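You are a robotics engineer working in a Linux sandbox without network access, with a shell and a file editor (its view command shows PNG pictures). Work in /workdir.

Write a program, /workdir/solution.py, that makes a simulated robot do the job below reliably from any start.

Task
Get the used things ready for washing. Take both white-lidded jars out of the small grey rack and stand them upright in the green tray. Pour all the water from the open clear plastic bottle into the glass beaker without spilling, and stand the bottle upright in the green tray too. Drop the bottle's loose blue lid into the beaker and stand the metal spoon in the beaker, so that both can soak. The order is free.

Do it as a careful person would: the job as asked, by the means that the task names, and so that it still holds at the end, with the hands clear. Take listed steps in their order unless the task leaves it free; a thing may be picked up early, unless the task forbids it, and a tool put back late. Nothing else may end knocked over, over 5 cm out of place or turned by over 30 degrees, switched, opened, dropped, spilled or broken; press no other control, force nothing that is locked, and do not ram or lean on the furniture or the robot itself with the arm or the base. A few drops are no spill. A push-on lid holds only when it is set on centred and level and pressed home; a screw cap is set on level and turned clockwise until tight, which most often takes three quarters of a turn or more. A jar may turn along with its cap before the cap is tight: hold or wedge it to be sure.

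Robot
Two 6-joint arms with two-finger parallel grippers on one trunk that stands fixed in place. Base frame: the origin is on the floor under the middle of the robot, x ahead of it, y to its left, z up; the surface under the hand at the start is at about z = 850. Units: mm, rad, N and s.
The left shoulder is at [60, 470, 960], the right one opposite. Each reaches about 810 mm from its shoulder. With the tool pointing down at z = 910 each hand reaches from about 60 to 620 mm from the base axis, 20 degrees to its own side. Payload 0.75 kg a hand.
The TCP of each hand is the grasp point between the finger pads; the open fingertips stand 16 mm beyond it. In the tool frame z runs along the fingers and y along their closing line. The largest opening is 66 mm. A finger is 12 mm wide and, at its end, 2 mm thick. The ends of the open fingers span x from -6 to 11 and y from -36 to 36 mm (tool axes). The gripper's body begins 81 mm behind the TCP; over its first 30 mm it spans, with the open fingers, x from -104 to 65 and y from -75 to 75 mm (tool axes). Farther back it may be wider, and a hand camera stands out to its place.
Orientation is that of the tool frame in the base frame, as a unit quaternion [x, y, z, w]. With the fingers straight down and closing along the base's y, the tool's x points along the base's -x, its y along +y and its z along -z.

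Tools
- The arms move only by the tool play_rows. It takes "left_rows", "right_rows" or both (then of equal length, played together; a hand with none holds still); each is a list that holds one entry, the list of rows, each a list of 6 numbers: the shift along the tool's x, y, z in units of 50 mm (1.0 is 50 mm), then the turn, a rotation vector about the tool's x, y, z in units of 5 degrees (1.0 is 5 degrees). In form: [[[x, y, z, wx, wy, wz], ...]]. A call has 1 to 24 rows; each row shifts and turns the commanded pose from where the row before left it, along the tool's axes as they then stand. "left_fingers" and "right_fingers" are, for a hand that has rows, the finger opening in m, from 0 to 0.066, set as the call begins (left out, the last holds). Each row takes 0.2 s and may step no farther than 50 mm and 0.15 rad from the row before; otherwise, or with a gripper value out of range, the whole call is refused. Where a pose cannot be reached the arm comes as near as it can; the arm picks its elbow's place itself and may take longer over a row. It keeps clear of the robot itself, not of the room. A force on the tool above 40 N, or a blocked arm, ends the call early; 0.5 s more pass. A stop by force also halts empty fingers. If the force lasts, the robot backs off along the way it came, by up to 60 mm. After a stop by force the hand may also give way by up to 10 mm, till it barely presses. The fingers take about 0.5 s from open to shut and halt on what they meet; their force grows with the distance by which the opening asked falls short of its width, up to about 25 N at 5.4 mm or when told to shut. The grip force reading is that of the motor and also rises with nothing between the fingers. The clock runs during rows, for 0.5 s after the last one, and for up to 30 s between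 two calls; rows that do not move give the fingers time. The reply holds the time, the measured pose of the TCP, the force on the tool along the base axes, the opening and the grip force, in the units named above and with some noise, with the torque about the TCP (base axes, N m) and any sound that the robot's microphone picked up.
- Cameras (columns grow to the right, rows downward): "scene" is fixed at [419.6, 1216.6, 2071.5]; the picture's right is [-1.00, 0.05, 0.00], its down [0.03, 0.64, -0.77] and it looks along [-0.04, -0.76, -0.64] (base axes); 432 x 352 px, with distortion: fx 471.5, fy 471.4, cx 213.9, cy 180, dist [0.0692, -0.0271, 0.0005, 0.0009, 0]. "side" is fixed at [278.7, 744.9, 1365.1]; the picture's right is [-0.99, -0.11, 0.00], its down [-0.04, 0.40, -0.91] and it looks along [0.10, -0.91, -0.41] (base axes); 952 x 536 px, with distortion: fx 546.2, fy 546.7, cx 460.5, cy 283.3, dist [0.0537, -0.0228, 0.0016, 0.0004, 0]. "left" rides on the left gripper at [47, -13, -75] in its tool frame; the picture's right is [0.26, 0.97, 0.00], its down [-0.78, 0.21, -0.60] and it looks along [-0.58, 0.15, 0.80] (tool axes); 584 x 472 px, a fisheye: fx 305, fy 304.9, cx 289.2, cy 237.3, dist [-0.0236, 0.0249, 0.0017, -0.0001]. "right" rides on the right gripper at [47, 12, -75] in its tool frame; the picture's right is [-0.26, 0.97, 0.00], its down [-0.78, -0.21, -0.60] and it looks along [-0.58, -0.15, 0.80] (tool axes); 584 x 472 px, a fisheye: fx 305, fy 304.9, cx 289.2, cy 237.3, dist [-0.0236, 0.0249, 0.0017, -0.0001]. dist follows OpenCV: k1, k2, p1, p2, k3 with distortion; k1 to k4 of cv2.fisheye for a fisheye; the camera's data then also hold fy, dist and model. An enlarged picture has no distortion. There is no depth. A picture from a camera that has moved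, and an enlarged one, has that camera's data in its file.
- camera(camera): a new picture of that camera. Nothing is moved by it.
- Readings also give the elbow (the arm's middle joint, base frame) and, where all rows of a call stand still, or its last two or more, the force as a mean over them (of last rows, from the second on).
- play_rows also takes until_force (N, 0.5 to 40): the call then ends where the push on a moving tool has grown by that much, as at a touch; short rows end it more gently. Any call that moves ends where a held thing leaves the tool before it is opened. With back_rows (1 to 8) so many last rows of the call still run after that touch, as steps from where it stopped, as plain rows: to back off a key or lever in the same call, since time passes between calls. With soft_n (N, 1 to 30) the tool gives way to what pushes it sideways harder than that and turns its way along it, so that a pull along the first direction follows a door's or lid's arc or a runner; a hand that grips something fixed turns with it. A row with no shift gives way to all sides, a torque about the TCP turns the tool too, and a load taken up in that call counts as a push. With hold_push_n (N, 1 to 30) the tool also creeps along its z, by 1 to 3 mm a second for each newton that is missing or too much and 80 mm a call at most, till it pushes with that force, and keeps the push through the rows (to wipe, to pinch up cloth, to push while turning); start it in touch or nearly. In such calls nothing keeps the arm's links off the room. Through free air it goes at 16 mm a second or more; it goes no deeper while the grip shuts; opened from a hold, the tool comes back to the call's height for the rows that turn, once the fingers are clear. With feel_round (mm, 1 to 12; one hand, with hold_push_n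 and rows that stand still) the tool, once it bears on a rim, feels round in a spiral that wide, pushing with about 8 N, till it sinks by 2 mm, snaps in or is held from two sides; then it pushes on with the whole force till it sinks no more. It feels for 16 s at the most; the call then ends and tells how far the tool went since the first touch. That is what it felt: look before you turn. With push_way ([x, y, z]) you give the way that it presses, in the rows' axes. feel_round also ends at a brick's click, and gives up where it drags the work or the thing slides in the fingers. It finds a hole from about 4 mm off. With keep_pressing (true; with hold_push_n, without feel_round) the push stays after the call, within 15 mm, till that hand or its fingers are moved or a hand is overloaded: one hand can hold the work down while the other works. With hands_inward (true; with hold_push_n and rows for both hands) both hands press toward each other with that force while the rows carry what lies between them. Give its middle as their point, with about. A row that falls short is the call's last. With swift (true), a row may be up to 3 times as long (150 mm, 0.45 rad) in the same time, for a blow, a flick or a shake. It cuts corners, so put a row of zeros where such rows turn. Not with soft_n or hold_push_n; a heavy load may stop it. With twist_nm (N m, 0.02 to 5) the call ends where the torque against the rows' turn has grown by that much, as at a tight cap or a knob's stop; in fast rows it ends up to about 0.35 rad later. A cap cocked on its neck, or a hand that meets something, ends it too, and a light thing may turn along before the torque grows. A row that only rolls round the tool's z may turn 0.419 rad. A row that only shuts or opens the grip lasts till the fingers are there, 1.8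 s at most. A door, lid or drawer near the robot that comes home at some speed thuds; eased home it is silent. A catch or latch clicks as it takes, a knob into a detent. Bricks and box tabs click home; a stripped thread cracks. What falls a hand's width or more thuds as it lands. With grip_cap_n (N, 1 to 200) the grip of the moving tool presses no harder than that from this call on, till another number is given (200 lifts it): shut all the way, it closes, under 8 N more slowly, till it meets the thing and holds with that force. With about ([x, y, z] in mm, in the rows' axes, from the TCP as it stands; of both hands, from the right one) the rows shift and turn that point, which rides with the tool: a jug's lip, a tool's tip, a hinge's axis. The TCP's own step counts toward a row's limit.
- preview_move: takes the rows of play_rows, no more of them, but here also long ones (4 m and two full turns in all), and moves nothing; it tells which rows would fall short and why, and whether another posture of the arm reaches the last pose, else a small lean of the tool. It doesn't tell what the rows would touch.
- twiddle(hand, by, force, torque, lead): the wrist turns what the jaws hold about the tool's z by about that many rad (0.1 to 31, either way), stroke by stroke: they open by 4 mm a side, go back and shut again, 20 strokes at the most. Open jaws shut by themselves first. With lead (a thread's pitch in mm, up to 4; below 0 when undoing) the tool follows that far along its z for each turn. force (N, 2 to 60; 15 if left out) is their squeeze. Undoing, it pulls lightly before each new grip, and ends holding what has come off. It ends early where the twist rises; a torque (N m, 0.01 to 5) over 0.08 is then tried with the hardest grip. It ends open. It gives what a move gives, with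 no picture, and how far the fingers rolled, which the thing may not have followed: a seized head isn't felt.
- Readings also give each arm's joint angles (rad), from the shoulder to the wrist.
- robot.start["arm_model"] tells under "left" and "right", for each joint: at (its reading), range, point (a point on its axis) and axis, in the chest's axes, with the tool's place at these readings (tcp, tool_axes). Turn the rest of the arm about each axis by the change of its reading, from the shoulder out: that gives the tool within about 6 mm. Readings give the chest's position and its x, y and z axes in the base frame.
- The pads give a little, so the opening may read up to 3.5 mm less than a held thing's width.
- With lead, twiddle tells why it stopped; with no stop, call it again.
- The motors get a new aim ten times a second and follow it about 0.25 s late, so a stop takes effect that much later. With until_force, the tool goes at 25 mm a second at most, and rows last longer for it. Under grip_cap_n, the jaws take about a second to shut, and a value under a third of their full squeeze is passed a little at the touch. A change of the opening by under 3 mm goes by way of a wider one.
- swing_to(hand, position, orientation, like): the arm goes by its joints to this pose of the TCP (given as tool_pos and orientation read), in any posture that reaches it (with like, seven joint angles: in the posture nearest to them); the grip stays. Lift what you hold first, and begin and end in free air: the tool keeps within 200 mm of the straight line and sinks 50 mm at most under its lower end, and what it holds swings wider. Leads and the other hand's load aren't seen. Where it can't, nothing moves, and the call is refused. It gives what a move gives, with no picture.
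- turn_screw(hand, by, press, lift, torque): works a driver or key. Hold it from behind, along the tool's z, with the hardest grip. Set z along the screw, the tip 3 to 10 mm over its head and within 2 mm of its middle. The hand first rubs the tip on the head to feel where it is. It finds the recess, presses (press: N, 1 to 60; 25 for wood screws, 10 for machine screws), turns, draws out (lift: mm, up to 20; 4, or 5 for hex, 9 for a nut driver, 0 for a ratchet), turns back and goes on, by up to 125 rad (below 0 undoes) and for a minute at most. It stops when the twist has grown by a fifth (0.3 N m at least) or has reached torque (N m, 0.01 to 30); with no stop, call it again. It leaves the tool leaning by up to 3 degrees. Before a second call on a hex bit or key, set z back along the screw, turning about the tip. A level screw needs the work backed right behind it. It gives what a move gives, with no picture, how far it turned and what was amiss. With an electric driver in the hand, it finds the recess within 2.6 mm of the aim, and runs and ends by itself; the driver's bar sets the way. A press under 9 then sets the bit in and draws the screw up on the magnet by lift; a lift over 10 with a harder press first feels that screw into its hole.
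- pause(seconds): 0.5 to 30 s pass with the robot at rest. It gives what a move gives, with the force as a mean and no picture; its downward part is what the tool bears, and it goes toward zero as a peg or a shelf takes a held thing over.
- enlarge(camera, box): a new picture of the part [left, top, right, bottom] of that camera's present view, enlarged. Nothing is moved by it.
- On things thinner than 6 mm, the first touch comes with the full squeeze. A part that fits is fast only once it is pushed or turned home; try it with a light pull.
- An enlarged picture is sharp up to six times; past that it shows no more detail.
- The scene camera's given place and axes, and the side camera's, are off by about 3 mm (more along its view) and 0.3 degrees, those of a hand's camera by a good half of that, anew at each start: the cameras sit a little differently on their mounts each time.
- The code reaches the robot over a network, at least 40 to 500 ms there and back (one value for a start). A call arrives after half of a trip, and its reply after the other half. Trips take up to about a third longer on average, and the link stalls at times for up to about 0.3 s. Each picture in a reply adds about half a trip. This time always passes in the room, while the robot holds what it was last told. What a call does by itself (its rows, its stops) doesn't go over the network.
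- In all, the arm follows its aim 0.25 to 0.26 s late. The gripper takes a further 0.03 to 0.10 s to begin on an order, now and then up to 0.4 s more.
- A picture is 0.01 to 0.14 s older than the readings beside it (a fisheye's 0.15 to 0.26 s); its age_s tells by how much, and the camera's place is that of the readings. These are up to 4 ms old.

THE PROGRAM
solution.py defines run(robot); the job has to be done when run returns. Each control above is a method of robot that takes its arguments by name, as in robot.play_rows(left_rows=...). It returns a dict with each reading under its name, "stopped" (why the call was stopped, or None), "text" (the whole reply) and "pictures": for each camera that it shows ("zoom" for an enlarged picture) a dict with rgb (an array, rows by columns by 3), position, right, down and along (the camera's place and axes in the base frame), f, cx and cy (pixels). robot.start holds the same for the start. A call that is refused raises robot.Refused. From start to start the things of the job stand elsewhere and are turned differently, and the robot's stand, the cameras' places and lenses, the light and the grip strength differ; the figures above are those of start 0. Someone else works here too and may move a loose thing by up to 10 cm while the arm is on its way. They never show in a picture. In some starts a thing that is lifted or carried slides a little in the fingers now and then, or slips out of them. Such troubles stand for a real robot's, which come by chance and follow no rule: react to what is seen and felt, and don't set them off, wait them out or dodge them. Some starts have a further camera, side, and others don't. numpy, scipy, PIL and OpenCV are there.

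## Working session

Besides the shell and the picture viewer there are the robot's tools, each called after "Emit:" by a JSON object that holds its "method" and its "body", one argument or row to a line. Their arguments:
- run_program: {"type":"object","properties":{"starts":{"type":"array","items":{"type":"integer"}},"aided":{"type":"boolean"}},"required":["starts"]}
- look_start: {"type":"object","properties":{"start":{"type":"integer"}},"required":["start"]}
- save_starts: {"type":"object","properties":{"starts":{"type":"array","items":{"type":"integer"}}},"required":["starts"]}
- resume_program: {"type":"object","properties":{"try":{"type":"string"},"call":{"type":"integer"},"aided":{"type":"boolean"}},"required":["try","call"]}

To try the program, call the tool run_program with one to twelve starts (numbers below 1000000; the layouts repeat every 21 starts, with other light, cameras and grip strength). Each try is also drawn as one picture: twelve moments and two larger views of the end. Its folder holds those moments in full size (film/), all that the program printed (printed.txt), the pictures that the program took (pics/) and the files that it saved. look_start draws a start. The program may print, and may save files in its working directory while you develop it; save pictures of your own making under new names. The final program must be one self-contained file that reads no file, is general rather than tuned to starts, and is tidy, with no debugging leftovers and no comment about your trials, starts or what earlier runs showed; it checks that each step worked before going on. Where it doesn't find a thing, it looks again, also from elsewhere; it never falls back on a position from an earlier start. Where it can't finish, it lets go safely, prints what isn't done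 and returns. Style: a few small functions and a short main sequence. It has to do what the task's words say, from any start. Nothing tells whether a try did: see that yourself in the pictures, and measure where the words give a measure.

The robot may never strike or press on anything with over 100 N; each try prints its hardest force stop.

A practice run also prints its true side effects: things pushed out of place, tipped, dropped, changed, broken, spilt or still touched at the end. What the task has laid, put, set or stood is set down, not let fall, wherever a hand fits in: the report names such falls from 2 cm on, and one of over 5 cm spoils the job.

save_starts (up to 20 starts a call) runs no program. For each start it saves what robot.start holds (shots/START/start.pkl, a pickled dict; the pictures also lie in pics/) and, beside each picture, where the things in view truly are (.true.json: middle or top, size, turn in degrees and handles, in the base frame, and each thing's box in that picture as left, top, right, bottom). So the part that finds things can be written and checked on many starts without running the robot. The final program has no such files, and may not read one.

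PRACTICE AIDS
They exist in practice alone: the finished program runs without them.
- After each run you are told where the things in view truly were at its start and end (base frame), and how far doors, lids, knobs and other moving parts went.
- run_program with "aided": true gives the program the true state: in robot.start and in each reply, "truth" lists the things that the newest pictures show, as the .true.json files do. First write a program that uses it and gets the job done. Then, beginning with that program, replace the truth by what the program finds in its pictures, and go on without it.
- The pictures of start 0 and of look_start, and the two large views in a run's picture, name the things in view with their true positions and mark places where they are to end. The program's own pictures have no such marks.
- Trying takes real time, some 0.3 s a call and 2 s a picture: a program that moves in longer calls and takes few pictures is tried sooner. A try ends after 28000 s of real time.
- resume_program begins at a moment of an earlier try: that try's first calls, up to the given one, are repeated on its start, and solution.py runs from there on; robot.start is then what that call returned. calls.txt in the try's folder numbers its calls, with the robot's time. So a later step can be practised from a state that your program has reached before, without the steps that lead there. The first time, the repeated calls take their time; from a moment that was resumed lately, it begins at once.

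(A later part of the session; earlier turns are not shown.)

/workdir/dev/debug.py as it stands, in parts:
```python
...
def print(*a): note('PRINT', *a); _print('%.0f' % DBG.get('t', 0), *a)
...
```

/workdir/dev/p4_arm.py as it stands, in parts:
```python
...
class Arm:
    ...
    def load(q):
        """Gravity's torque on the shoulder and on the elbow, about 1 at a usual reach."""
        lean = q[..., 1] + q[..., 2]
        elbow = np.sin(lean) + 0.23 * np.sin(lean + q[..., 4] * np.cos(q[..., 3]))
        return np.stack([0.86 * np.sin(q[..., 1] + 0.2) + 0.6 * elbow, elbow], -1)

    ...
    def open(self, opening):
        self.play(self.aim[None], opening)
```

```bash
cd /workdir/dev && cat cmd.py && cat ed.py && cat pl.sh && cat tr.sh && sed -n 1,200p ../runs/011_start13/trace.txt | grep -v "see \|errors" | cut -c1-220 | head -90
```

```text
# cmd.py RUN arm from to : commanded poses row by row, as joint angles
import sys,pickle,numpy as np
from tv import *
np.set_printoptions(precision=2)
L=pickle.load(open(f'/workdir/runs/{sys.argv[1]}/log.pkl','rb')); name=sys.argv[2]; a,b=map(int,sys.argv[3:5])
class R: start=L['start']
arm=Arm(R,name); P=arm.links(arm.joints)[1]
for i,(n,k,r) in enumerate(L['calls']):
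    if n=='swing_to' and k['hand']==name: P=shift(k['position'])@turn(Rotation.from_quat(k['orientation']).as_rotvec())
    if n=='play_rows' and name+'_rows' in k:
        for j,row in enumerate(k[name+'_rows'][0]):
            P=P@shift(np.array(row[:3])*50)@turn(np.array(row[3:])*5*DEG)
            if a<=i+1<=b and j%int(sys.argv[5])==0: print('   ',origin(P).round(),arm.solve(P,1),arm.solve(P,-1)[3:])
        if a<=i+1<=b: print(i+1,'cmd',origin(P).round(),arm.solve(P,1),'read',r[name+'_tool_pos'],np.delete(r[name+'_joint angles'],2),r['text'].split('\n')[0][:150])
        if r['stopped']: P=arm.links(np.delete(r[name+'_joint angles'],2))[1]
print(arm.limits)
def sub(f,a,b,n=1):
    s=open(f).read(); assert s.count(a)==n,(f,a,s.count(a)); open(f,'w').write(s.replace(a,b))
def between(f,a,b,new):
    s=open(f).read(); i=s.index(a); j=s.index(b,i) if b else len(s); open(f,'w').write(s[:i]+new+s[j:])
(OMP_NUM_THREADS=1 python3 t4.py 0 1 2 3 4 5 6 7 8 9 10 > a.txt &  OMP_NUM_THREADS=1 python3 t4.py 11 12 13 14 15 16 17 18 19 20 > b.txt; wait); cat a.txt b.txt | sed 's/| lid[^|]*|/|/'
#!/bin/sh
# concise trace
for r in "$@"; do echo "== $r"; grep -v -e '   see ' -e '   errors' -e ' look ' -e 'trouble$' /workdir/runs/$r/trace.txt | awk '!s[$0]++' | sed -e 's/ q \[.*//' -e 's/  */ /g' | cut -c1-170; done
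 16.1   seek tray 0.86 d1237  [610.3  -7.2 852. ]
 16.1   seek rack 0.51 d1092  [424.2 190.9 852. ]
 16.1   seek beaker 0.68 d1176  [432.4 -19.2 852. ]
 16.1   seek lid 0.81 d1099  [323.3  92.  852. ]
 16.1   seek first jar 0.72 d1099  [405.4 150.1 852. ]
 16.1   seek second jar 0.67 d1075  [405.4 230.  852. ]
 16.1   seek bottle 0.48 d1273  [ 509.7 -161.5  852. ]
 16.1   seek spoon 0.53 d1418  [ 659.7 -316.6  852. ]
 16.1 plan bottle right cost 5.3 pitch 40 h 42 flip 1
 46.9 look right call 17 [ 366.3  -46.8 1029.8] held None
 52.2 look right call 20 [ 318.7  -94.7 1038.6] held None
 53.4 plan bottle right cost 4.7 pitch 40 h 42 flip 1
 58.8 look right call 23 [ 440.9 -162.   949.2] held None
 64.6 reach bottle call 25 at [ 511.2 -161.8  892. ] miss [-0.7 -1.1 -2.4] rot 0.4 w 66.0 F [-11.1, -8.8, 4.2] q [ 0.8  0.5  1.8 -1.3  0.6  1.8]
 66.3   TRUE moved call 26 rinse water bottle [ 507. -163.  897.] -> [ 507. -166.  897.] tilt 0
 66.3 grasp bottle call 26 at [ 511.2 -161.8  892. ] miss [-0.4 -0.4 -2.9] rot 0.4 w 49.0 F [-10.0, -9.9, 1.8] q [ 0.8  0.5  1.8 -1.3  0.6  1.8]
 68.7      in hand bottle call 28 [-2.8 -1.4 -1.6] tilt off -0 w 49.0 z 942.0
 72.2 look right call 31 [ 356.5 -180.  1063.5] held bottle
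 73.3   slid 0.48672405421046977 [-5.1  0.  -1.3] [  0.  -15.6   0. ]
 73.3 PRINT Trouble: the right arm does not get there
 73.3 trouble
 75.3      in hand bottle call 32 [-5.6  0.9  7.2] tilt off 16 w 49.0 z 1071.0
 79.3 look right call 35 [ 356.2 -181.  1063.8] held bottle
 80.4 PRINT Trouble: the right arm does not get there
 80.4 trouble
 86.3 look right call 39 [ 356.8 -179.2 1062.4] held bottle
 87.5 PRINT Trouble: the right arm does not get there
 87.5 trouble
 93.2 look right call 43 [ 358.2 -179.1 1062.7] held bottle
 94.3 PRINT Trouble: the right arm does not get there
 94.3 trouble
 96.2 PRINT Not done: pour the water into the beaker
 99.6      in hand bottle call 45 [-3.6 -1.7  9.7] tilt off 16 w 49.0 z 930.0
101.9   TRUE moved call 46 rinse water bottle [333.   4. 930.] -> [337.   5. 901.] tilt 14
101.9 stand bottle call 46 at [336.4   4.6 882.5] miss [ 4.1  2.5 13.7] rot 1.6 w 48.7 F [-0.4, 0.9, 14.7] q [ 1.2  0.5  1.6 -0.6  0.6  1. ]
104.8   TRUE moved call 49 rinse water bottle [337.   5. 901.] -> [326.  -4. 897.] tilt 0
108.3 look right call 53 [287.7 -30.4 956.6] held None
109.4 plan bottle right cost 1.8 pitch 20 h 52 flip -1
109.4 plan bottle right cost 1.8 pitch 20 h 52 flip -1
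117.7 look right call 56 [303.8 -83.6 932.7] held None
118.8   seek beaker 0.23 d220 lat 1.7 dep -6.5 [427.2 -23.  852. ]
118.8   seek lid 0.35 d259 lat 2.7 dep -8.3 [325.   82.5 852. ]
123.8 reach bottle call 58 at [331.3  -2.4 902. ] miss [-1.4  0.2 -2.4] rot 0.6 w 65.7 F [-5.2, -10.6, 3.4] q [ 0.9  0.4  2.1 -0.5 -0.6  0.3]
125.4 grasp bottle call 59 at [331.3  -2.4 902. ] miss [-1.1  1.4 -1.6] rot 0.5 w 48.7 F [-2.0, -6.9, 4.7] q [ 0.9  0.4  2.1 -0.5 -0.6  0.3]
127.7      in hand bottle call 61 [-2.5 -1.4 -1.7] tilt off -1 w 48.7 z 941.0
133.1 look right call 64 [ 524.1 -263.  1025.4] held bottle
134.3   slid 0.4356879970024263 [-4.7  0.  -0.7] [ 0.  -1.1  0. ]
134.3 tray 2.633264344296801 [58.5  0.   4. ]
140.8      in hand bottle call 65 [ 1.3  0.2 -3.7] tilt off -1 w 48.7 z 1124.0
143.6 look right call 68 [604.8 -61.2 939.9] held bottle
144.8   seek tray 0.73 d1240 lat 3.9 dep 2.2 [611.2 -10.9 850. ]
148.9   TRUE moved call 73 rinse water bottle [601. -67. 939.] -> [603. -71. 901.] tilt 0
148.9 stand bottle call 73 at [607.8 -65.  897.3] miss [-1.2  0.7  4.2] rot 0.5 w 48.7 F [2.6, 2.9, 6.7] q [ 0.5  0.8  1.4 -1.3 -0.5  1.1]
155.3 look right call 80 [ 565.2 -137.6  929. ] held None
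156.4   seek bottle 0.26 d284 lat 43.8 dep 101.4 [610.   50.4 852. ]
163.5 look right call 84 [ 616.9 -201.6 1059.3] held None
169.8 PRINT Trouble: it found no way there; nothing moved
169.8 trouble
176.7 STOP call 92 swing_to stopped (right hand): the force on the tool passed its limit at 40 N (the readings are from after the stop); the commanded pose is now the measured one
176.7   seek bottle 0.48 d1265  [607.1 -71.5 852. ]
176.7 plan first jar left cost 4.2 pitch 40 h 46 flip 1
176.7 PRINT Trouble: row 2 steps farther than a row can; nothing moved
176.7 trouble
182.7 STOP call 101 play_rows stopped in row 3 (right hand): the force on the tool passed its limit at 40 N (the readings are from after the stop); the commanded pose is now the measured one
182.7 plan first jar left cost 4.2 pitch 40 h 46 flip 1
201.3 look left call 108 [ 336.6  201.5 1033.7] held None
207.3 look left call 111 [284.1  -3.1 988.5] held None
208.4 plan first jar left cost 3.9 pitch 40 h 46 flip 1
214.3 look left call 114 [358.5  99.  959.1] held None
220.1 reach first jar call 116 at [404.8 150.7 900. ] miss [-0.9  0.7 -2. ] rot 0.4 w 61.1 F [8.4, -18.8, -3.4] q [ 1.1  0.6  1.4 -0.8  1.5  2.2]
221.6 grasp first jar call 117 at [404.8 150.7 900. ] miss [-0.5  1.5 -2.4] rot 0.4 w 33.2 F [4.4, -8.8, 0.1] q [ 1.1  0.6  1.4 -0.8  1.5  2.2]
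223.9      in hand first jar call 119 [-1.5 -0.6 -3. ] tilt off 0 w 33.2 z 922.0
227.3 look left call 122 [ 398.3  107.8 1068.4] held first jar
228.5 tray 3.1739903087768875 [-65.7  30.7   4. ]
233.2 look left call 125 [645.9  57.2 939. ] held first jar
234.4   seek tray 0.14 d1225 lat 23.0 dep -13.0 [605.5  18.8 850. ]
238.7 stand first jar call 130 at [646.9  55.3 896. ] miss [0.1 1.3 0.6] rot 0.2 w 33.2 F [2.1, -1.4, 7.5] q [ 0.6  0.9  0.9 -0.   0.4 -0. ]
244.7 look left call 137 [588.8  94.8 952.7] held None
```

```bash
cd /workdir/dev && cat replay.py | head -80; cat ard2.py | head -60; cat t6.py | head -60
```

```text
import pickle,numpy as np,sys
from sfit import *
EV=pickle.load(open('ev.pkl','rb'))
def prior(kind,side):
    if kind=='A': return np.diag(ERROR_SPREAD)
    if kind=='B': return np.diag(np.r_[DEG*np.array([1,0.2,0.25,3,1.3,2.5,0,0,0,0]),5,2.5,1,1.8,1.8,1.8])
    M=np.diag(np.r_[DEG*np.array([0.15,0.2,0.25,3,1.3,2.5,0,0,0,0]),1.5,1.5,1,1.8,1.8,1.8])
    if kind=='D': M[1,1]=M[2,2]=0.1*DEG; M[12,12]=0.5
    if kind=='T': M[8,8]=M[9,9]=0.2*DEG; M[1,1]=0.05*DEG; M[12,12]=0.5
    M[0,3]=-0.31*3*DEG; M[11,3]=side*0.85*3; M[10,4]=3.8*1.3
    return M
res={}; scene=[]
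for key in OUT:
    if key=='010_start8': continue
    marks,ev=EV[key]; names=list(marks); M0=np.array([marks[n] for n in names]); T={}; tabs={}
    for a in('left','right'):
        tabs[a]=table(key,a)
        for r in tabs[a][1]:
            if r['name'] in marks and length(r['true']-marks[r['name']])<20: T.setdefault(r['name'],r['true'])
    scene.append([marks[n][:2]-T[n][:2] for n in T])
    best={}
    for a,side in(('left',1),('right',-1)):
        arm,rows,q,seen,true,W=tabs[a]
        if len(rows)<12: continue
        P=prior('T',side); best[a]=P@least_squares(lambda x:np.r_[x,((placed(inverse(arm.camera_pose(q,P@x)),true[:,None])[:,0]-seen)[:,None]@W).ravel()],np.zeros(16),loss='soft_l1',f_scale=1.5).x
    for kind in sys.argv[1:]:
        Ps={'left':prior(kind,1),'right':prior(kind,-1)}; x=np.zeros(34+2*len(names)); com=0 if kind=='A' else 8; done=set()
        for n,tag,thing,a,qq in ev:
            tgt=thing if tag=='reach' else 'tray' if tag=='stand' else 'beaker'
            if a not in best or tgt not in T or (tag,thing) in done: continue
            done.add((tag,thing)); sel={}
            for b in tabs:
                rows=tabs[b][1]; ok=[i for i,r in enumerate(rows) if r['n']<n and r['name'] in T and length(r['true']-T[r['name']])<1.5]
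                if ok: sel[b]=(tabs[b][2][ok],tabs[b][3][ok],tabs[b][5][ok],np.array([names.index(rows[i]['name']) for i in ok]))
            def pl(x): return M0+np.c_[x[34:].reshape(-1,2)*1.5+x[32:34]*com,np.zeros(len(names))]
            def f(x):
                out=[x]; p=pl(x)
                for b,(q,seen,W,mk) in sel.items():
                    e=Ps[b]@(x[:16] if b=='left' else x[16:32]); out.append(((placed(inverse(tabs[b][0].camera_pose(q,e)),p[mk,None])[:,0]-seen)[:,None]@W).ravel())
                return np.concatenate(out)
            x=least_squares(f,x,loss='soft_l1',f_scale=1.5,ftol=1e-3,max_nfev=15).x
            arm=tabs[a][0]; e=Ps[a]@(x[:16] if a=='left' else x[16:32]); A,B=arm.pose(qq,e),arm.pose(qq,best[a])
            err=(origin(A)-pl(x)[names.index(tgt)])-(origin(B)-T[tgt])
            res.setdefault(kind,[]).append((length(err[:2]),abs(err[2]),length(rotation_vector(A@inverse(B)))/DEG,key,tag,thing))
for k,v in res.items():
    a=np.array([r[:3] for r in v]); print(k,len(a),'median',np.median(a,0),'90%',np.percentile(a,90,0),'max',a.max(0)); print('   ',[(round(r[0],1),round(r[1],1),*r[3:]) for r in sorted(v,key=lambda r:-np.hypot(*r[:2]))[:4]])
scene=[np.array(s) for s in scene if len(s)]; print("scene offsets",np.array([s.mean(0) for s in scene]).T,"rest",np.sqrt(np.mean([np.var(s,0) for s in scene],0)))
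import sys,pickle,numpy as np
from ard import *
D=pickle.load(open('ard.pkl','rb'))
use=sys.argv[1].split(); I=[NAMES.index(k) for k in use]; n=len(I)
Sg=np.eye(n); mu=np.zeros(n)
for it in range(400):
    XS=[]; CS=0; ll=0
    for d in D:
        sg=np.array([(-1 if d['name']=='right' and k in('fy','ftx') else 1) for k in use])
        P=d['u'][:,:,None]*d['u'][:,None,:]; Wn=P/0.92+(np.eye(3)-P)/0.72
        A=(Wn@(d['J'][:,:,I]*sg)).reshape(-1,n); y=(Wn@d['y'][...,None]).ravel()-A@mu
        C=np.linalg.inv(A.T@A+np.linalg.inv(Sg)); x=C@A.T@y; XS.append(x+mu); CS=CS+C
        ll+=-0.5*(y@y-y@A@x-np.linalg.slogdet(C)[1]+np.linalg.slogdet(Sg)[1])
    XS=np.array(XS); Sg=(XS.T@XS+CS)/len(D)
sd=np.sqrt(np.diag(Sg)); print(ll); print(dict(zip(use,sd.round(2)))); print(XS.mean(0))
for k,row in zip(use,Sg/sd/sd[:,None]): print('%5s'%k,' '.join('%5.2f'%v for v in row))
if len(sys.argv)>2:
  for d,x in zip(D,XS): print(d['key'],d['name'][0],x)
# in-hand fit against truth
import sys,pickle,cv2,numpy as np,glob
from tv import *
TN = {'lid': ['water bottle lid'], 'bottle': ['rinse water bottle'], 'spoon': ['powder spoon'],'first jar': ['slurry jar', 'sample jar'], 'second jar': ['slurry jar', 'sample jar']}
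class R: pass
for run in sorted(glob.glob('/workdir/runs/01[0-9]*')):
    L=pickle.load(open(run+'/log.pkl','rb')); R.start=L['start']; poured=False
    for e in L['events']:
        if e[0]=='pour': poured=True
        if e[0]=='look' and e[5] and sys.argv[1] in e[5]:
            rep=L['calls'][e[1]-1][2]; cam=list(rep['pictures'].values())[0]
            arm=Arm(R,e[2]); arm.read(L['calls'][e[1]-2][2]); v=arm.view(cam)
            kind={'bottle':EMPTY_BOTTLE if poured else BOTTLE,'spoon':SPOON,'lid':LID}.get(e[5],JAR)
            P0=inverse(e[6]); t0=time.time()
            at=lambda u: shift(u*[1,0,1])@turn(Y,u[:,1]/60)@P0
            P,sc=fit(v,kind,at,(16,20,16),2.0,lambda u,_: 1-length(u)/150)
            P1,sc1=fit(v,kind,at,(2,2,2),1.0)
            H=e[3]@inverse(arm.mount)
            tr={t['name']:t for t in rep['truth'] if t.get('centre',t.get('top'))[0]<720}
            offs=[np.array(tr[a].get('centre',tr[a].get('top')))[:2]-origin(e[4][b])[:2] for a,b in (('jar tray','tray'),('lab beaker','beaker')) if a in tr and e[4][b] is not None]
            mid=np.array([[0,0,{'spoon':7,'lid':5.5,'bottle':47}.get(e[5],24)]])
            xs=[tr[n] for n in TN[e[5]] if n in tr]
            d=None
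            if xs and offs:
                x=min(xs,key=lambda x:length(x['centre']-origin(H))); c=placed(inverse(H),(x['centre']-np.r_[np.mean(offs,0),0])[None])[0]; d=c-placed(P0,mid)[0]
                tl=[np.arccos((H@Q)[2,2])/DEG for Q in (P0,P)]
            print(run[-11:],e[1],e[5],'%.2f %.2f'%(sc1,sc),'fit',(placed(P,mid)-placed(P0,mid))[0][[0,2]],'rot %.1f'%(rotation_vector(P@inverse(P0))[1]/DEG),'true',None if d is None else (d[[0,2]],'tilt nom %.0f fit %.0f true %d'%(*tl,x['tilt'])),'roll',e[6][2,0]<0,'%.1fs'%(time.time()-t0))
```

```bash
cd /workdir/dev && python3 cmd.py 011_start13 right 80 93 3 | cut -c1-260; python3 - <<'E'
import pickle
L=pickle.load(open('/workdir/runs/011_start13/log.pkl','rb'))
for i in (80,81,84,85,86,87):
    n,k,r=L['calls'][i]; print(i+1,n,{a:(len(b[0]) if a.endswith('rows') else b) for a,b in k.items()}); print(r['text'][:700])
E
```

```text
    [ 549. -147.  960.] [ 0.39  0.45  1.77  1.9   0.65 -2.22] [-1.24 -0.65  0.92]
    [ 470. -179.  958.] [ 0.39  0.22  2.09  1.9   0.65 -2.22] [-1.24 -0.65  0.92]
    [ 449. -203.  965.] [ 0.41  0.09  2.22  1.98  0.53 -2.29] [-1.16 -0.53  0.85]
    [ 508. -223.  975.] [ 0.44  0.13  2.08  2.18  0.2  -2.49] [-0.96 -0.2   0.65]
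    [ 541. -247. 1001.] [ 0.48  0.13  1.9  -0.7   0.21  0.4 ] [ 2.44 -0.21 -2.74]
    [ 530. -253. 1018.] [ 0.53  0.14  1.71 -0.44  0.62  0.15] [ 2.7  -0.62 -3.  ]
    [ 485. -234. 1035.] [ 0.57  0.15  1.54 -0.19  1.02 -0.1 ] [ 2.96 -1.02  3.04]
    [ 432. -209. 1060.] [ 0.61  0.15  1.4   0.02  1.34 -0.29] [-3.13 -1.34  2.85]
81 cmd [ 402. -194. 1079.] [ 0.62  0.17  1.31  0.12  1.51 -0.4 ] read [526.4, -239.4, 981.6] [ 0.45  0.13  2.01 -1.01 -0.02  0.7 ] t: 160.6
    [ 427. -176. 1080.] [ 0.62  0.26  1.18  0.12  1.51 -0.4 ] [-3.02 -1.51  2.74]
    [ 493. -128. 1072.] [ 0.62  0.52  0.81  0.12  1.51 -0.4 ] [-3.02 -1.51  2.74]
82 cmd [ 500. -123. 1070.] [ 0.62  0.56  0.76  0.12  1.51 -0.4 ] read [609.3, -209.4, 1063.5] [ 0.43  0.27  1.59  0.2   0.12 -0.53] t: 163.5
    [ 493. -128. 1082.] [ 0.62  0.51  0.8   0.12  1.51 -0.4 ] [-3.02 -1.51  2.74]
    [ 437. -168. 1156.] [ 0.62  0.22  1.02  0.12  1.51 -0.4 ] [-3.02 -1.51  2.74]
    [ 359. -225. 1214.] [ 0.62 -0.13  1.28  0.12  1.51 -0.4 ] [-3.02 -1.51  2.74]
    [ 362. -323. 1228.] [ 0.36 -0.23  1.3   0.15  1.65 -0.39] [-2.99 -1.65  2.76]
    [ 341. -413. 1238.] [ 0.09 -0.3   1.31  0.16  1.8  -0.37] [-2.98 -1.8   2.77]
    [ 293. -489. 1246.] [-0.19 -0.38  1.32  0.14  1.96 -0.35] [-3.   -1.96  2.79]
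    [ 227. -534. 1253.] [-0.48 -0.46  1.33  0.12  2.12 -0.28] [-3.02 -2.12  2.86]
    [ 168. -545. 1256.] [-0.73 -0.52  1.34  0.1   2.28 -0.22] [-3.04 -2.28  2.92]
85 cmd [ 136. -543. 1257.] [-0.88 -0.54  1.34  0.09  2.38 -0.18] read [307.7, -492.3, 899.6] [-0.73 -0.22  3.01 -1.16 -0.95  0.7 ] t: 168.9
    [ 121. -538. 1258.] [-0.96 -0.55  1.35  0.08  2.43 -0.15] [-3.06 -2.43  2.99]
    [  87. -517. 1262.] [-1.18 -0.58  1.36  0.06  2.58 -0.09] [-3.08 -2.58  3.05]
    [  67. -487. 1269.] [-1.4  -0.61  1.37  0.04  2.72 -0.03] [-3.1  -2.72  3.11]
    [  62. -474. 1279.] [-1.59 -0.58  1.36  0.02  2.84  0.02] [-3.12 -2.84 -3.12]
    [  60. -591. 1277.] [-1.59 -0.23  1.16  0.02  2.79  0.02] [-3.12 -2.79 -3.12]
    [  59. -665. 1252.] [-1.59 -0.01  1.06  0.02  2.75  0.02] [-3.12 -2.75 -3.12]
86 cmd [  59. -667. 1249.] [-1.59 -0.01  1.07  0.02  2.73  0.02] read [307.2, -492.3, 899.1] [-0.74 -0.22  3.01 -1.16 -0.96  0.7 ] t: 169.8
    [  59. -667. 1249.] [-1.59 -0.01  1.07  0.02  2.73  0.02] [-3.12 -2.73 -3.12]
88 cmd [  59. -667. 1249.] [-1.59 -0.01  1.07  0.02  2.73  0.02] read [306.5, -492.4, 898.4] [-0.74 -0.22  3.01 -1.16 -0.96  0.7 ] t: 171.6
    [  59. -658. 1254.] [-1.59 -0.04  1.07  0.02  2.73  0.02] [-3.12 -2.73 -3.12]
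    [  60. -610. 1280.] [-1.59 -0.2   1.07  0.02  2.73  0.02] [-3.12 -2.73 -3.12]
    [  60. -581. 1291.] [-1.59 -0.29  1.07  0.02  2.73  0.02] [-3.12 -2.73 -3.12]
89 cmd [  60. -581. 1291.] [-1.59 -0.29  1.07  0.02  2.73  0.02] read [306.3, -492.3, 898.3] [-0.74 -0.22  3.01 -1.16 -0.96  0.7 ] t: 172.4
    [  60. -572. 1291.] [-1.59 -0.32  1.1   0.02  2.73  0.02] [-3.12 -2.73 -3.12]
    [  62. -471. 1289.] [-1.59 -0.64  1.23  0.02  2.73  0.02] [-3.12 -2.73 -3.12]
    [  65. -445. 1305.] [-1.61 -0.6   1.17  0.07  2.91  0.01] [-3.07 -2.91 -3.13]
    [  65. -415. 1327.] [-1.64 -0.57  1.11  0.13  3.11 -0.01] [-3.01 -3.11  3.13]
    [  62. -380. 1353.] [-1.67 -0.56  1.04 -2.95  2.97  3.12] [ 0.19 -2.97 -0.02]
    [  57. -346. 1385.] [-1.71 -0.54  0.96 -2.88  2.74  3.1 ] [ 0.26 -2.74 -0.05]
    [  47. -314. 1421.] [-1.75 -0.52  0.88 -2.8   2.5   3.07] [ 0.34 -2.5  -0.07]
    [  36. -284. 1463.] [ 1.35 -0.48  0.79  0.33  1.68  2.8 ] [-2.81 -1.68 -0.34]
90 cmd [  28. -267. 1494.] [ 1.31 -0.43  0.72  0.43  1.57  2.78] read [306.2, -492.2, 898.3] [-0.74 -0.22  3.01 -1.16 -0.96  0.7 ] t: 173.4
    [  24. -259. 1511.] [ 1.29 -0.4   0.68  0.48  1.51  2.77] [-2.66 -1.51 -0.38]
    [  17. -242. 1562.] [ 1.23 -0.31  0.56  0.65  1.33  2.74] [-2.49 -1.33 -0.4 ]
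    [  21. -235. 1615.] [ 1.16 -0.22  0.44  0.81  1.12  2.73] [-2.33 -1.12 -0.41]
    [  11. -262. 1632.] [ 1.16 -0.15  0.22  0.77  1.18  2.91] [-2.38 -1.18 -0.23]
    [ -11. -308. 1613.] [-1.94 -0.28  0.45 -2.46  1.43  3.13] [ 0.68 -1.43 -0.01]
91 cmd [ -16. -322. 1608.] [-1.91 -0.27  0.46 -2.49  1.48 -3.12] read [306.1, -492.1, 898.2] [-0.74 -0.22  3.01 -1.16 -0.96  0.7 ] t: 174.2
[[-3.05 -1.82  0.03 -3.05 -1.83 -3.05]
 [ 3.05  1.22  3.11  3.05  2.2   3.05]]
81 play_rows {'right_rows': 24}
t: 160.6
left_tool_pos: [73.5, 816.0, 1144.7]
left_orientation: [0.711, -0.703, 0.001, 0.004]
left_contact_force: [0.5, 0.7, -0.3]
left_moment: [0.02, -0.01, 0.01]
left_width: 66.0
left_finger_force: 0.0
left_joint angles: [-1.529, 0.002, 0.0, 1.285, -0.005, 1.864, 0.051]
left_elbow: [62.9, 530.1, 1260.1]
right_tool_pos: [526.4, -239.4, 981.6]
right_orientation: [-0.327, 0.812, 0.042, 0.482]
right_contact_force: [-10.6, -8.9, 3.1]
right_moment: [0.13, -0.12, 0.24]
right_width: 65.7
right_finger_force: 0.1
right_joint angles: [0.454, 0.133, 0.0, 2.009, -1.012, -0.017, 0.705]
right_elbow: [149.1, -427.1, 1250.1]
right hand out of reach, approached as far as the arm can: row 12 (row 12: the arm
82 play_rows {'right_rows': 6}
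t: 163.5
left_tool_pos: [73.5, 816.0, 1144.7]
left_orientation: [0.711, -0.703, 0.001, 0.004]
left_contact_force: [0.6, 0.2, -0.2]
left_moment: [0.0, 0.03, 0.04]
left_width: 66.0
left_finger_force: 0.2
left_joint angles: [-1.529, 0.002, 0.0, 1.285, -0.005, 1.864, 0.051]
left_elbow: [62.9, 530.1, 1260.1]
right_tool_pos: [609.3, -209.4, 1063.5]
right_orientation: [-0.319, 0.775, 0.039, 0.544]
right_contact_force: [-16.7, -5.1, -2.6]
right_moment: [0.06, -0.32, -0.05]
right_width: 65.7
right_finger_force: 0.0
right_joint angles: [0.435, 0.274, 0.0, 1.595, 0.201, 0.12, -0.531]
right_elbow: [185.9, -412.1, 1233.0]
right joints allow a turn about the tool's z of: [0.524, -5.76]
chest position: [0.
85 play_rows {'right_rows': 24}
t: 168.9
left_tool_pos: [73.5, 816.0, 1144.7]
left_orientation: [0.711, -0.703, 0.001, 0.004]
left_contact_force: [1.5, 0.7, -0.3]
left_moment: [-0.02, 0.02, -0.04]
left_width: 66.0
left_finger_force: 0.1
left_joint angles: [-1.529, 0.002, 0.0, 1.285, -0.005, 1.864, 0.051]
left_elbow: [62.9, 530.1, 1260.1]
right_tool_pos: [307.7, -492.3, 899.6]
right_orientation: [0.045, 0.843, 0.154, 0.513]
right_contact_force: [4.8, 1.1, 7.8]
right_moment: [-0.06, 0.22, -0.19]
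right_width: 65.7
right_finger_force: 0.1
right_joint angles: [-0.733, -0.222, 0.0, 3.007, -1.155, -0.955, 0.705]
right_elbow: [54.1, -465.2, 1266.2]
right hand out of reach, approached as far as the arm can: row 16 (row 16: the arm 
86 play_rows {'right_rows': 17}
t: 169.8
left_tool_pos: [73.5, 816.0, 1144.7]
left_orientation: [0.711, -0.703, 0.001, 0.004]
left_contact_force: [-0.5, -0.8, -0.8]
left_moment: [0.02, 0.02, 0.0]
left_width: 66.0
left_finger_force: 0.0
left_joint angles: [-1.529, 0.002, 0.0, 1.285, -0.005, 1.864, 0.051]
left_elbow: [62.9, 530.1, 1260.1]
right_tool_pos: [307.2, -492.3, 899.1]
right_orientation: [0.046, 0.843, 0.155, 0.513]
right_contact_force: [5.3, 2.0, 7.8]
right_moment: [-0.07, 0.33, -0.21]
right_width: 65.7
right_finger_force: 0.2
right_joint angles: [-0.738, -0.218, 0.0, 3.007, -1.159, -0.958, 0.705]
right_elbow: [55.0, -465.1, 1265.9]
right hand out of reach, approached as far as the arm can: row 1 (row 1: the arm wou
87 play_rows {'left_rows': 1, 'left_fingers': 0.066}
t: 170.8
left_tool_pos: [73.5, 816.0, 1144.7]
left_orientation: [0.711, -0.703, 0.001, 0.004]
left_contact_force: [0.3, -0.4, -0.2]
left_mean force: [0.11, -0.24, 0.17]
left_moment: [0.02, -0.04, 0.0]
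left_width: 66.0
left_finger_force: 0.1
left_joint angles: [-1.529, 0.002, 0.0, 1.285, -0.005, 1.864, 0.051]
left_elbow: [62.9, 530.1, 1260.1]
right_tool_pos: [306.6, -492.5, 898.5]
right_orientation: [0.046, 0.844, 0.155, 0.512]
right_contact_force: [5.6, 0.3, 6.2]
right_mean force: [6.05, 0.95, 5.95]
right_moment: [-0.08, 0.31, -0.22]
right_width: 65.7
right_finger_force: 0.0
right_joint angles: [-0.744, -0.218, 0.0, 3.009, -1.164, -0.958, 0.705]
right_elbow: [55.0, -465.1, 1265.9]
left joint
88 play_rows {'right_rows': 1, 'right_fingers': 0.066}
t: 171.6
left_tool_pos: [73.5, 816.0, 1144.7]
left_orientation: [0.711, -0.703, 0.001, 0.004]
left_contact_force: [-0.4, 0.4, 0.8]
left_mean force: [-0.05, 0.06, -0.06]
left_moment: [0.01, 0.02, -0.02]
left_width: 66.0
left_finger_force: 0.0
left_joint angles: [-1.529, 0.002, 0.0, 1.285, -0.005, 1.864, 0.051]
left_elbow: [62.9, 530.1, 1260.1]
right_tool_pos: [306.5, -492.4, 898.4]
right_orientation: [0.046, 0.844, 0.155, 0.512]
right_contact_force: [5.6, 2.0, 5.8]
right_mean force: [5.24, 1.49, 5.67]
right_moment: [-0.11, 0.3, -0.19]
right_width: 65.7
right_finger_force: 0.0
right_joint angles: [-0.744, -0.218, 0.0, 3.009, -1.164, -0.96, 0.705]
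right_elbow: [55.0, -465.1, 1265.9]
right joint
```

```bash
cd /workdir/dev && python3 - <<'E'
import pickle,glob
L=pickle.load(open('/workdir/runs/011_start13/log.pkl','rb'))
for i in (80,81,84,85):
    n,k,r=L['calls'][i]; print(i+1,n); print('\n'.join(l for l in r['text'].split('\n') if 'reach' in l or 'allow' in l or 'row' in l)); print(list(r.keys()))
print()
for run in sorted(glob.glob('/workdir/runs/01[0-9]*')):
    L=pickle.load(open(run+'/log.pkl','rb'))
    for i,(n,k,r) in enumerate(L['calls']):
        for l in r['text'].split('\n'):
            if 'out of reach' in l and not run.endswith('11_start13'): print(run[-11:],i+1,l[:330])
E
```

```text
81 play_rows
right hand out of reach, approached as far as the arm can: row 12 (row 12: the arm can't take that pose from this posture; short by 10.0 mm and 0.052 rad)
right joints allow a turn about the tool's z of: [3.665, -5.76]
['stopped', 'text', 't', 'left_tool_pos', 'left_orientation', 'left_contact_force', 'left_moment', 'left_width', 'left_finger_force', 'left_joint angles', 'left_elbow', 'right_tool_pos', 'right_orientation', 'right_contact_force', 'right_moment', 'right_width', 'right_finger_force', 'right_joint angles', 'right_elbow', 'right hand out of reach, approached as far as the arm can', "right joints allow a turn about the tool's z of", 'chest position', 'chest axes', 'truth', 'pictures']
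82 play_rows
right joints allow a turn about the tool's z of: [0.524, -5.76]
['stopped', 'text', 't', 'left_tool_pos', 'left_orientation', 'left_contact_force', 'left_moment', 'left_width', 'left_finger_force', 'left_joint angles', 'left_elbow', 'right_tool_pos', 'right_orientation', 'right_contact_force', 'right_moment', 'right_width', 'right_finger_force', 'right_joint angles', 'right_elbow', "right joints allow a turn about the tool's z of", 'chest position', 'chest axes', 'truth', 'pictures']
85 play_rows
right hand out of reach, approached as far as the arm can: row 16 (row 16: the arm would meet the robot's body; short by 6.0 mm and 0.017 rad)
right joints allow a turn about the tool's z of: [0.0, -1.222]
['stopped', 'text', 't', 'left_tool_pos', 'left_orientation', 'left_contact_force', 'left_moment', 'left_width', 'left_finger_force', 'left_joint angles', 'left_elbow', 'right_tool_pos', 'right_orientation', 'right_contact_force', 'right_moment', 'right_width', 'right_finger_force', 'right_joint angles', 'right_elbow', 'right hand out of reach, approached as far as the arm can', "right joints allow a turn about the tool's z of", 'chest position', 'chest axes', 'truth', 'pictures']
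86 play_rows
right hand out of reach, approached as far as the arm can: row 1 (row 1: the arm would meet the robot's body; short by 14.0 mm and 0.105 rad)
right joints allow a turn about the tool's z of: [0.0, -1.222]
['stopped', 'text', 't', 'left_tool_pos', 'left_orientation', 'left_contact_force', 'left_moment', 'left_width', 'left_finger_force', 'left_joint angles', 'left_elbow', 'right_tool_pos', 'right_orientation', 'right_contact_force', 'right_moment', 'right_width', 'right_finger_force', 'right_joint angles', 'right_elbow', 'right hand out of reach, approached as far as the arm can', "right joints allow a turn about the tool's z of", 'chest position', 'chest axes', 'truth', 'pictures']

010_start11 173 right hand out of reach, approached as far as the arm can: row 6 (row 6: the arm would meet the robot's body; short by 3.0 mm and 0.0 rad)
010_start11 174 right hand out of reach, approached as far as the arm can: row 1 (row 1: the arm would meet the robot's body; short by 22.0 mm and 0.105 rad)
```

```bash
cd /workdir/dev && for r in ../runs/01[01]_*; do echo "== $r"; grep -e "in hand" -e "slipped" $r/trace.txt | sed -e 's/  */ /g' -e 's/in hand //' | cut -c1-100 | awk '{k=$2; if ($2=="first"||$2=="second") k=$2$3; if (k==last || $2=="PRINT") {if (prev!="") print prev; print; prev=""} else prev=$0; last=k}' | head -14; done | head -150
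```

```text
== ../runs/010_start10
 64.7 bottle call 27 [-0.4 1.5 -1.1] tilt off -1 w 48.7 z 938.0
 86.4 bottle call 35 [-3.4 -2.9 0.9] tilt off -2 w 48.2 z 992.0
 98.4 bottle call 39 [ 0.5 -1.9 0.4] tilt off -2 w 48.2 z 979.0
102.0 bottle call 40 [ 2. 1.5 -3. ] tilt off 1 w 48.2 z 1009.0
114.2 bottle call 43 [-2. 0.1 -0.7] tilt off -3 w 48.2 z 924.0
175.6 first jar call 71 [-1. -1.6 2. ] tilt off 0 w 33.0 z 917.0
180.1 first jar call 72 [ 1.9 -4.8 -1.8] tilt off -0 w 33.0 z 1003.0
186.6 first jar call 75 [ 0.1 -1. -2. ] tilt off 0 w 33.0 z 913.0
== ../runs/010_start11
 73.5 bottle call 38 [-1.6 -2.3 -1.2] tilt off -1 w 49.6 z 941.0
 78.6 bottle call 39 [-2.2 4.6 0.2] tilt off -2 w 49.6 z 956.0
 86.5 bottle call 42 [ 3.4 -1. -3.9] tilt off 0 w 49.6 z 1159.0
 92.1 bottle call 43 [ 4. -6.9 5.8] tilt off -1 w 49.6 z 1211.0
106.8 bottle call 55 [3.6 1.9 2.7] tilt off -1 w 49.6 z 1090.0
112.5 bottle call 56 [-2.2 2.2 2. ] tilt off 0 w 49.6 z 1011.0
148.3 bottle call 65 [1.6 1.7 0.6] tilt off -1 w 49.2 z 1025.0
159.8 bottle call 69 [-6. -1.8 -0.4] tilt off 0 w 49.2 z 943.0
334.4 spoon call 160 [ 0. -1.4 -1.8] tilt off 6 w 7.6 z 900.0
338.7 spoon call 161 [ 1.7 -0.1 -1. ] tilt off 0 w 7.6 z 1033.0
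== ../runs/010_start4
 62.0 bottle call 28 [-4.3 0.3 -3.7] tilt off -1 w 49.8 z 944.0
 67.2 bottle call 29 [-2.7 -0.7 0. ] tilt off -1 w 49.8 z 1005.0
275.9 spoon call 133 [3.4 2.7 0.8] tilt off 4 w 8.0 z 899.0
285.9 spoon call 137 [ 2.4 0. -3.4] tilt off -1 w 8.0 z 1038.0
== ../runs/010_start5
 69.2 bottle call 27 [-1.6 -0.3 -2. ] tilt off -0 w 49.0 z 938.0
 79.8 bottle call 31 [ 6.5 -2.3 4.7] tilt off 6 w 49.0 z 1002.0
 84.2 bottle call 32 [ 4. -1.6 3.5] tilt off -5 w 49.0 z 976.0
104.1 bottle call 39 [ 7.3 -2.2 4.8] tilt off 7 w 48.6 z 1002.0
111.9 bottle call 40 [ 6.7 -0.9 2.8] tilt off -2 w 48.6 z 1019.0
122.6 bottle call 44 [ 7.6 -1.7 2.7] tilt off 6 w 48.6 z 1034.0
183.3 first jar call 72 [-1.7 1.7 -4.1] tilt off 0 w 32.8 z 925.0
192.2 first jar call 76 [-1.9 -4.9 -7.5] tilt off -0 w 32.8 z 923.0
212.8 second jar call 91 [0.1 0.7 1.2] tilt off -0 w 35.3 z 921.0
220.6 second jar call 95 [ 2.2 -3.6 1.1] tilt off 1 w 35.3 z 914.0
== ../runs/010_start6
182.1 first jar call 71 [-1.7 1.1 -2.4] tilt off -0 w 33.1 z 924.0
191.9 first jar call 75 [-2.8 -2.9 -4.8] tilt off -1 w 33.1 z 923.0
== ../runs/010_start7
277.4 spoon call 136 [-1.2 -1.7 0.1] tilt off 8 w 8.1 z 900.0
280.6 spoon call 137 [-2.9 -0.9 1. ] tilt off 1 w 8.1 z 1069.0
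287.6 spoon call 140 [-1.5 0.5 2.4] tilt off 6 w 8.1 z 1028.0
290.6 spoon call 141 [-1.2 -0.7 2.7] tilt off 1 w 8.1 z 1041.0
== ../runs/010_start8
 68.5 bottle call 29 [ 2.1 -1.6 -3.5] tilt off 0 w 49.3 z 936.0
 72.4 bottle call 30 [ 1.1 3.4 -3.6] tilt off -0 w 48.6 z 953.0
 79.4 bottle call 33 [-0.7 -2.2 -2.8] tilt off 1 w 48.6 z 1028.0
 90.6 bottle call 37 [ 4.3 -1.9 -1. ] tilt off -0 w 48.3 z 1000.0
105.4 bottle call 42 [-1.2 -1.8 -2.1] tilt off 0 w 48.3 z 1015.0
113.5 bottle call 43 [ 2.3 0.5 -7.9] tilt off 0 w 46.9 z 942.0
== ../runs/010_start9
 73.3 bottle call 29 [-4.3 -3. -2.8] tilt off -0 w 48.8 z 936.0
 85.9 bottle call 33 [ 1.7 1. -0.4] tilt off -5 w 48.8 z 1073.0
106.6 bottle call 43 [-0.5 -2.6 -1.7] tilt off -1 w 48.8 z 1119.0
110.2 bottle call 44 [-0.9 -2.7 -0.6] tilt off 5 w 48.8 z 1013.0
115.0 bottle call 45 [-2.7 -0.8 -2.3] tilt off -3 w 48.8 z 982.0
135.9 bottle call 52 [-2. -2.4 -1.3] tilt off 5 w 48.4 z 1015.0
144.9 bottle call 53 [ 1.8 -1.4 -1.9] tilt off -4 w 48.4 z 1051.0
156.7 bottle call 57 [ 2.1 -1.7 -2.7] tilt off 8 w 48.4 z 934.0
319.9 spoon call 142 [ 0.1 2.8 -1.6] tilt off -0 w 8.2 z 899.0
331.6 spoon call 146 [ 2.7 -0.7 3.1] tilt off 0 w 8.2 z 1042.0
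== ../runs/011_start12
 71.7 bottle call 29 [-1.1 0.6 0.7] tilt off 0 w 49.0 z 936.0
 77.3 bottle call 31 [2.5 1.6 2.5] tilt off 1 w 49.0 z 1062.0
 79.1 bottle call 33 [-2.9 0.8 5.2] tilt off 18 w 49.0 z 1062.0
160.0 bottle call 72 [-2. -2.4 0.7] tilt off -0 w 50.0 z 942.0
165.7 bottle call 73 [-1.8 3.1 1.2] tilt off 0 w 50.0 z 1079.0
173.4 bottle call 77 [-3.6 -0.2 -0.4] tilt off -0 w 50.0 z 941.0
== ../runs/011_start13
 68.7 bottle call 28 [-2.8 -1.4 -1.6] tilt off -0 w 49.0 z 942.0
 75.3 bottle call 32 [-5.6 0.9 7.2] tilt off 16 w 49.0 z 1071.0
 99.6 bottle call 45 [-3.6 -1.7 9.7] tilt off 16 w 49.0 z 930.0
127.7 bottle call 61 [-2.5 -1.4 -1.7] tilt off -1 w 48.7 z 941.0
140.8 bottle call 65 [ 1.3 0.2 -3.7] tilt off -1 w 48.7 z 1124.0
== ../runs/011_start14
 71.9 bottle call 29 [-1.6 -4.2 -1.7] tilt off 2 w 47.6 z 938.0
 77.3 bottle call 31 [ 2.6 -2.4 -2.6] tilt off 1 w 47.6 z 1026.0
 84.4 bottle call 34 [3.9 0.5 0.4] tilt off 4 w 47.6 z 1006.0
 89.7 bottle call 37 [4.5 0.1 1.3] tilt off -2 w 47.6 z 978.0
111.1 bottle call 44 [ 3.9 0.4 -0. ] tilt off 5 w 47.2 z 1009.0
116.8 bottle call 45 [ 4.8 -1.2 2.5] tilt off -5 w 47.2 z 1100.0
131.3 bottle call 52 [ 1.7 -2.3 2.2] tilt off 5 w 47.2 z 937.0
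136.3 bottle call 59 [11.2 -2.2 6.2] tilt off -5 w 47.2 z 937.0
139.2 bottle call 60 [ 9.5 -0.6 6.6] tilt off 10 w 47.2 z 1064.0
145.6 bottle call 61 [ 9.5 -1.7 4.7] tilt off -15 w 47.2 z 1030.0
148.7 bottle call 64 [25.7 -0.5 1.9] tilt off -35 w 47.2 z 1030.0
313.7 bottle call 163 [24.5 -0.9 3.3] tilt off -34 w 47.2 z 1155.0
341.5 bottle call 173 [27.9 4.7 2.8] tilt off -33 w 47.2 z 950.0
350.5 bottle call 177 [25.1 -0.5 1.9] tilt off -34 w 47.2 z 1018.0
== ../runs/011_start15
 77.9 bottle call 31 [-0.6 -7.3 -3.4] tilt off 0 w 48.4 z 935.0
 82.7 bottle call 32 [-9.2 5.9 1.9] tilt off -0 w 48.3 z 1071.0
 87.4 bottle call 35 [-5. -0.5 -3.2] tilt off 1 w 48.3 z 1020.0
 91.4 bottle call 39 [ 3.4 -2.3 6.3] tilt off 3 w 48.3 z 1007.0
 97.8 bottle call 42 [-4.3 -5.9 6.5] tilt off -2 w 48.4 z 975.0
103.4 bottle call 44 [-9.4 0.7 -2. ] tilt off -2 w 48.0 z 1001.0
113.4 bottle call 48 [-2. -5.1 8. ] tilt off -2 w 48.0 z 989.0
116.4 bottle call 49 [ 2.5 -3.1 6.9] tilt off 3 w 48.0 z 1007.0
122.0 bottle call 50 [-8.8 -2.3 6.3] tilt off -2 w 48.0 z 1111.0
129.4 bottle call 53 [-5.1 -6.5 9.2] tilt off -1 w 47.9 z 1084.0
135.2 bottle call 56 [ 9.5 -7.3 12.5] tilt off 2 w 47.9 z 925.0
142.2 bottle call 63 [-5.5 -4.8 11.4] tilt off -1 w 47.9 z 1078.0
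147.9 bottle call 66 [10.4 -6.8 12.7] tilt off 2 w 47.7 z 925.0
180.2 first jar call 87 [-3.3 -5. -0.1] tilt off 3 w 33.2 z 925.0
== ../runs/011_start16
 83.0 bottle call 30 [-0.2 1.4 -2.8] tilt off 0 w 48.1 z 938.0
 87.5 bottle call 31 [ 2.7 -3.1 0.6] tilt off -1 w 48.1 z 1022.0
 94.2 bottle call 34 [-1.8 -0. -3.5] tilt off -1 w 48.1 z 1013.0
157.5 bottle call 61 [ 1.7 1.2 -2. ] tilt off -1 w 47.7 z 901.0
217.2 first jar call 84 [-0.6 -1.1 1.7] tilt off -0 w 34.4 z 922.0
222.8 first jar call 85 [ 0.6 -4.2 -1. ] tilt off -1 w 34.4 z 1048.0
== ../runs/011_start17
 62.3 bottle call 25 [-3.6 -0.3 0.2] tilt off -1 w 49.0 z 938.0
 81.7 bottle call 35 [-7.4 3.5 0.4] tilt off -0 w 48.6 z 1001.0
 94.6 bottle call 40 [-3.2 0.7 0.9] tilt off -0 w 48.6 z 1016.0
294.3 spoon call 161 [ 4. 0.8 -0.1] tilt off 8 w 7.7 z 903.0
299.4 spoon call 162 [2.1 2. 0.9] tilt off 1 w 7.7 z 1022.0
== ../runs/011_start18
 69.4 bottle call 31 [-1.4 -0.1 3.8] tilt off -1 w 49.4 z 936.0
 73.8 bottle call 32 [-1.9 3.6 6.4] tilt off 0 w 49.4 z 1026.0
 79.0 bottle call 35 [-2.9 -0.5 7.5] tilt off 1 w 49.4 z 1007.0
110.4 bottle call 50 [-1.5 1.4 3.9] tilt off -0 w 48.6 z 1076.0
184.7 first jar call 91 [-1. -0.7 0. ] tilt off 0 w 32.5 z 919.0
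195.4 first jar call 95 [ 1. -3.2 -4.1] tilt off 0 w 32.5 z 918.0
301.7 spoon call 176 [-40.4 -0.1 29.3] tilt off -0 w 0.0 z 857.0
301.7 PRINT Trouble: the spoon slipped out of the fingers
336.7 spoon call 201 [1.8 0.2 0.5] tilt off 1 w 6.9 z 906.0
341.0 spoon call 202 [-59.2 -58. 83.5] tilt off -31 w 0.0 z 857.0
341.0 PRINT Trouble: the spoon slipped out of the fingers
== ../runs/011_start19
== ../runs/011_start20
 68.5 bottle call 27 [-0.5 0.4 -0.9] tilt off -0 w 49.3 z 939.0
 72.9 bottle call 28 [3.2 2. 4.6] tilt off -1 w 49.3 z 1061.0
 84.5 bottle call 36 [-0.6 -0.6 4.6] tilt off -1 w 49.3 z 976.0
213.0 second jar call 109 [ 1.2 0.2 -1.2] tilt off 1 w 34.2 z 922.0
218.6 second jar call 110 [-2.1 -4.8 1.9] tilt off -0 w 34.2 z 989.0
229.4 second jar call 121 [-4.2 -2. -0.3] tilt off 1 w 33.9 z 878.0
303.8 spoon call 167 [-86.2 -0.6 -7.6] tilt off 93 w 6.4 z 907.0
306.9 spoon call 168 [-87. -1.2 -6.4] tilt off 63 w 6.4 z 1083.0
313.3 spoon call 171 [-89.6 -4. -4.7] tilt off 10 w 6.4 z 1133.0
== ../runs/011_start21
 80.1 bottle call 31 [ 2.1 3.3 -1.8] tilt off 1 w 47.6 z 937.0
101.1 bottle call 41 [ 0.4 -1.8 -1.7] tilt off 0 w 47.6 z 980.0
128.3 bottle call 49 [ 2.1 1.6 -3.1] tilt off 0 w 47.4 z 1084.0
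151.9 bottle call 63 [18.6 0.1 0.4] tilt off -10 w 47.4 z 938.0
154.9 bottle call 64 [19.1 0.1 0.4] tilt off 4 w 47.4 z 1067.0
163.4 bottle call 65 [19. 1.4 -0.2] tilt off -10 w 47.4 z 1067.0
179.1 bottle call 73 [-0.2 1.4 1.2] tilt off 3 w 47.4 z 938.0
249.6 first jar call 108 [-0.3 -0.2 -0.4] tilt off 6 w 32.9 z 923.0
```

```bash
cd /workdir/dev && python3 cmd.py 010_start11 right 172 174 4 | cut -c1-200 | tail -14; sh tr.sh 011_start18 | sed -n '/plan spoon/,$p' | head -50
```

```text
    [ 250. -280. 1007.] [ 1.14 -0.63  3.02 -2.48  0.87  2.69] [ 0.66 -0.87 -0.45]
    [ 298. -323.  986.] [ 0.7  -0.69  2.93 -2.6   0.42  2.77] [ 0.54 -0.42 -0.38]
    [ 341. -404.  978.] [ 0.2  -0.68  2.75  0.41  0.1  -0.3 ] [-2.73 -0.1   2.84]
    [ 331. -501.  979.] [-0.23 -0.66  2.59  0.3   0.54 -0.23] [-2.84 -0.54  2.91]
    [ 276. -580.  989.] [-0.6  -0.65  2.45  0.2   0.92 -0.17] [-2.94 -0.92  2.97]
173 cmd [ 218. -615. 1003.] [-0.86 -0.64  2.35  0.14  1.19 -0.13] read [243.6, -296.5, 997.8] [ 1.13 -0.72  3.08  0.67 -0.83 -0.46] t: 360.7
    [ 198. -622. 1008.] [-0.94 -0.64  2.32  0.12  1.27 -0.12] [-3.02 -1.27  3.02]
    [ 119. -625. 1036.] [-1.25 -0.63  2.21  0.04  1.59 -0.07] [-3.1  -1.59  3.07]
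    [  61. -608. 1074.] [-1.52 -0.6   2.08 -0.03  1.87 -0.03] [ 3.11 -1.87  3.11]
    [  66. -721. 1132.] [-1.52 -0.28  1.63 -0.03  1.87 -0.03] [ 3.11 -1.87  3.11]
    [  71. -812. 1158.] [-1.52 -0.02  1.27 -0.03  1.87 -0.03] [ 3.11 -1.87  3.11]
174 cmd [  71. -812. 1158.] [-1.52 -0.02  1.27 -0.03  1.87 -0.03] read [243.4, -297.5, 997.2] [ 1.12 -0.72  3.08  0.67 -0.83 -0.46] t: 361.9
[[-3.05 -1.82  0.03 -3.05 -1.83 -3.05]
 [ 3.05  1.22  3.11  3.05  2.2   3.05]]
273.7 plan spoon right cost 5.8 pitch 58 h 15 flip 1
297.9 reach spoon call 172 at [ 368.1 -308.5 865.3] miss [-0.6 -2.1 0.1] rot 0.3 w 36.0 F [1.0, -0.3, 6.6]
299.6 TRUE moved call 174 powder spoon [ 358. -268. 857.] -> [ 355. -269. 857.] tilt 8
299.6 grasp spoon call 174 at [ 368.1 -308.5 865.3] miss [-2.2 -2.7 -1.7] rot 0.7 w 6.9 F [-6.7, 0.3, 2.7]
301.7 TRUE moved call 176 powder spoon [ 355. -269. 857.] -> [ 367. -285. 857.] tilt 0
301.7 in hand spoon call 176 [-40.4 -0.1 29.3] tilt off -0 w 0.0 z 857.0
301.7 PRINT Trouble: the spoon slipped out of the fingers
302.5 STOP call 177 play_rows stopped in row 1 (right hand): the held thing left the tool; the commanded pose is now the measured one
313.1 seek spoon 0.59 d1009 [ 358.3 -287.2 852. ]
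313.1 plan spoon right cost 5.8 pitch 58 h 15 flip 1
332.9 reach spoon call 197 at [ 378.1 -324.2 865.3] miss [ 0.4 -0.5 0.5] rot 0.5 w 36.0 F [2.5, -1.4, 6.7]
334.6 grasp spoon call 199 at [ 378.1 -324.2 865.3] miss [-0.4 -0.9 -1.2] rot 0.6 w 6.9 F [-1.0, -0.6, 3.7]
336.7 in hand spoon call 201 [1.8 0.2 0.5] tilt off 1 w 6.9 z 906.0
341.0 STOP call 202 play_rows stopped in row 18 (right hand): the held thing left the tool; the commanded pose is now the measured one
341.0 TRUE moved call 202 powder spoon [ 368. -282. 906.] -> [ 379. -233. 857.] tilt 5
341.0 in hand spoon call 202 [-59.2 -58. 83.5] tilt off -31 w 0.0 z 857.0
341.0 PRINT Trouble: the spoon slipped out of the fingers
353.1 seek spoon 0.54 d1151 [ 672.1 -272.8 852. ]
353.1 PRINT Trouble: there is no way to take the spoon
362.2 PRINT Trouble: there is no way to take the spoon
363.8 PRINT Not done: stand the spoon in the beaker
363.8 seek bottle 0.52 d1207 lat 0.7 dep -0.3 [596.8 16.2 854. ]
363.8 seek first jar 0.69 d1258 lat 0.3 dep -0.3 [606. 115.2 854. ]
363.8 seek second jar 0.73 d1234 lat 0.7 dep -0.3 [542. 123.5 854. ]
```

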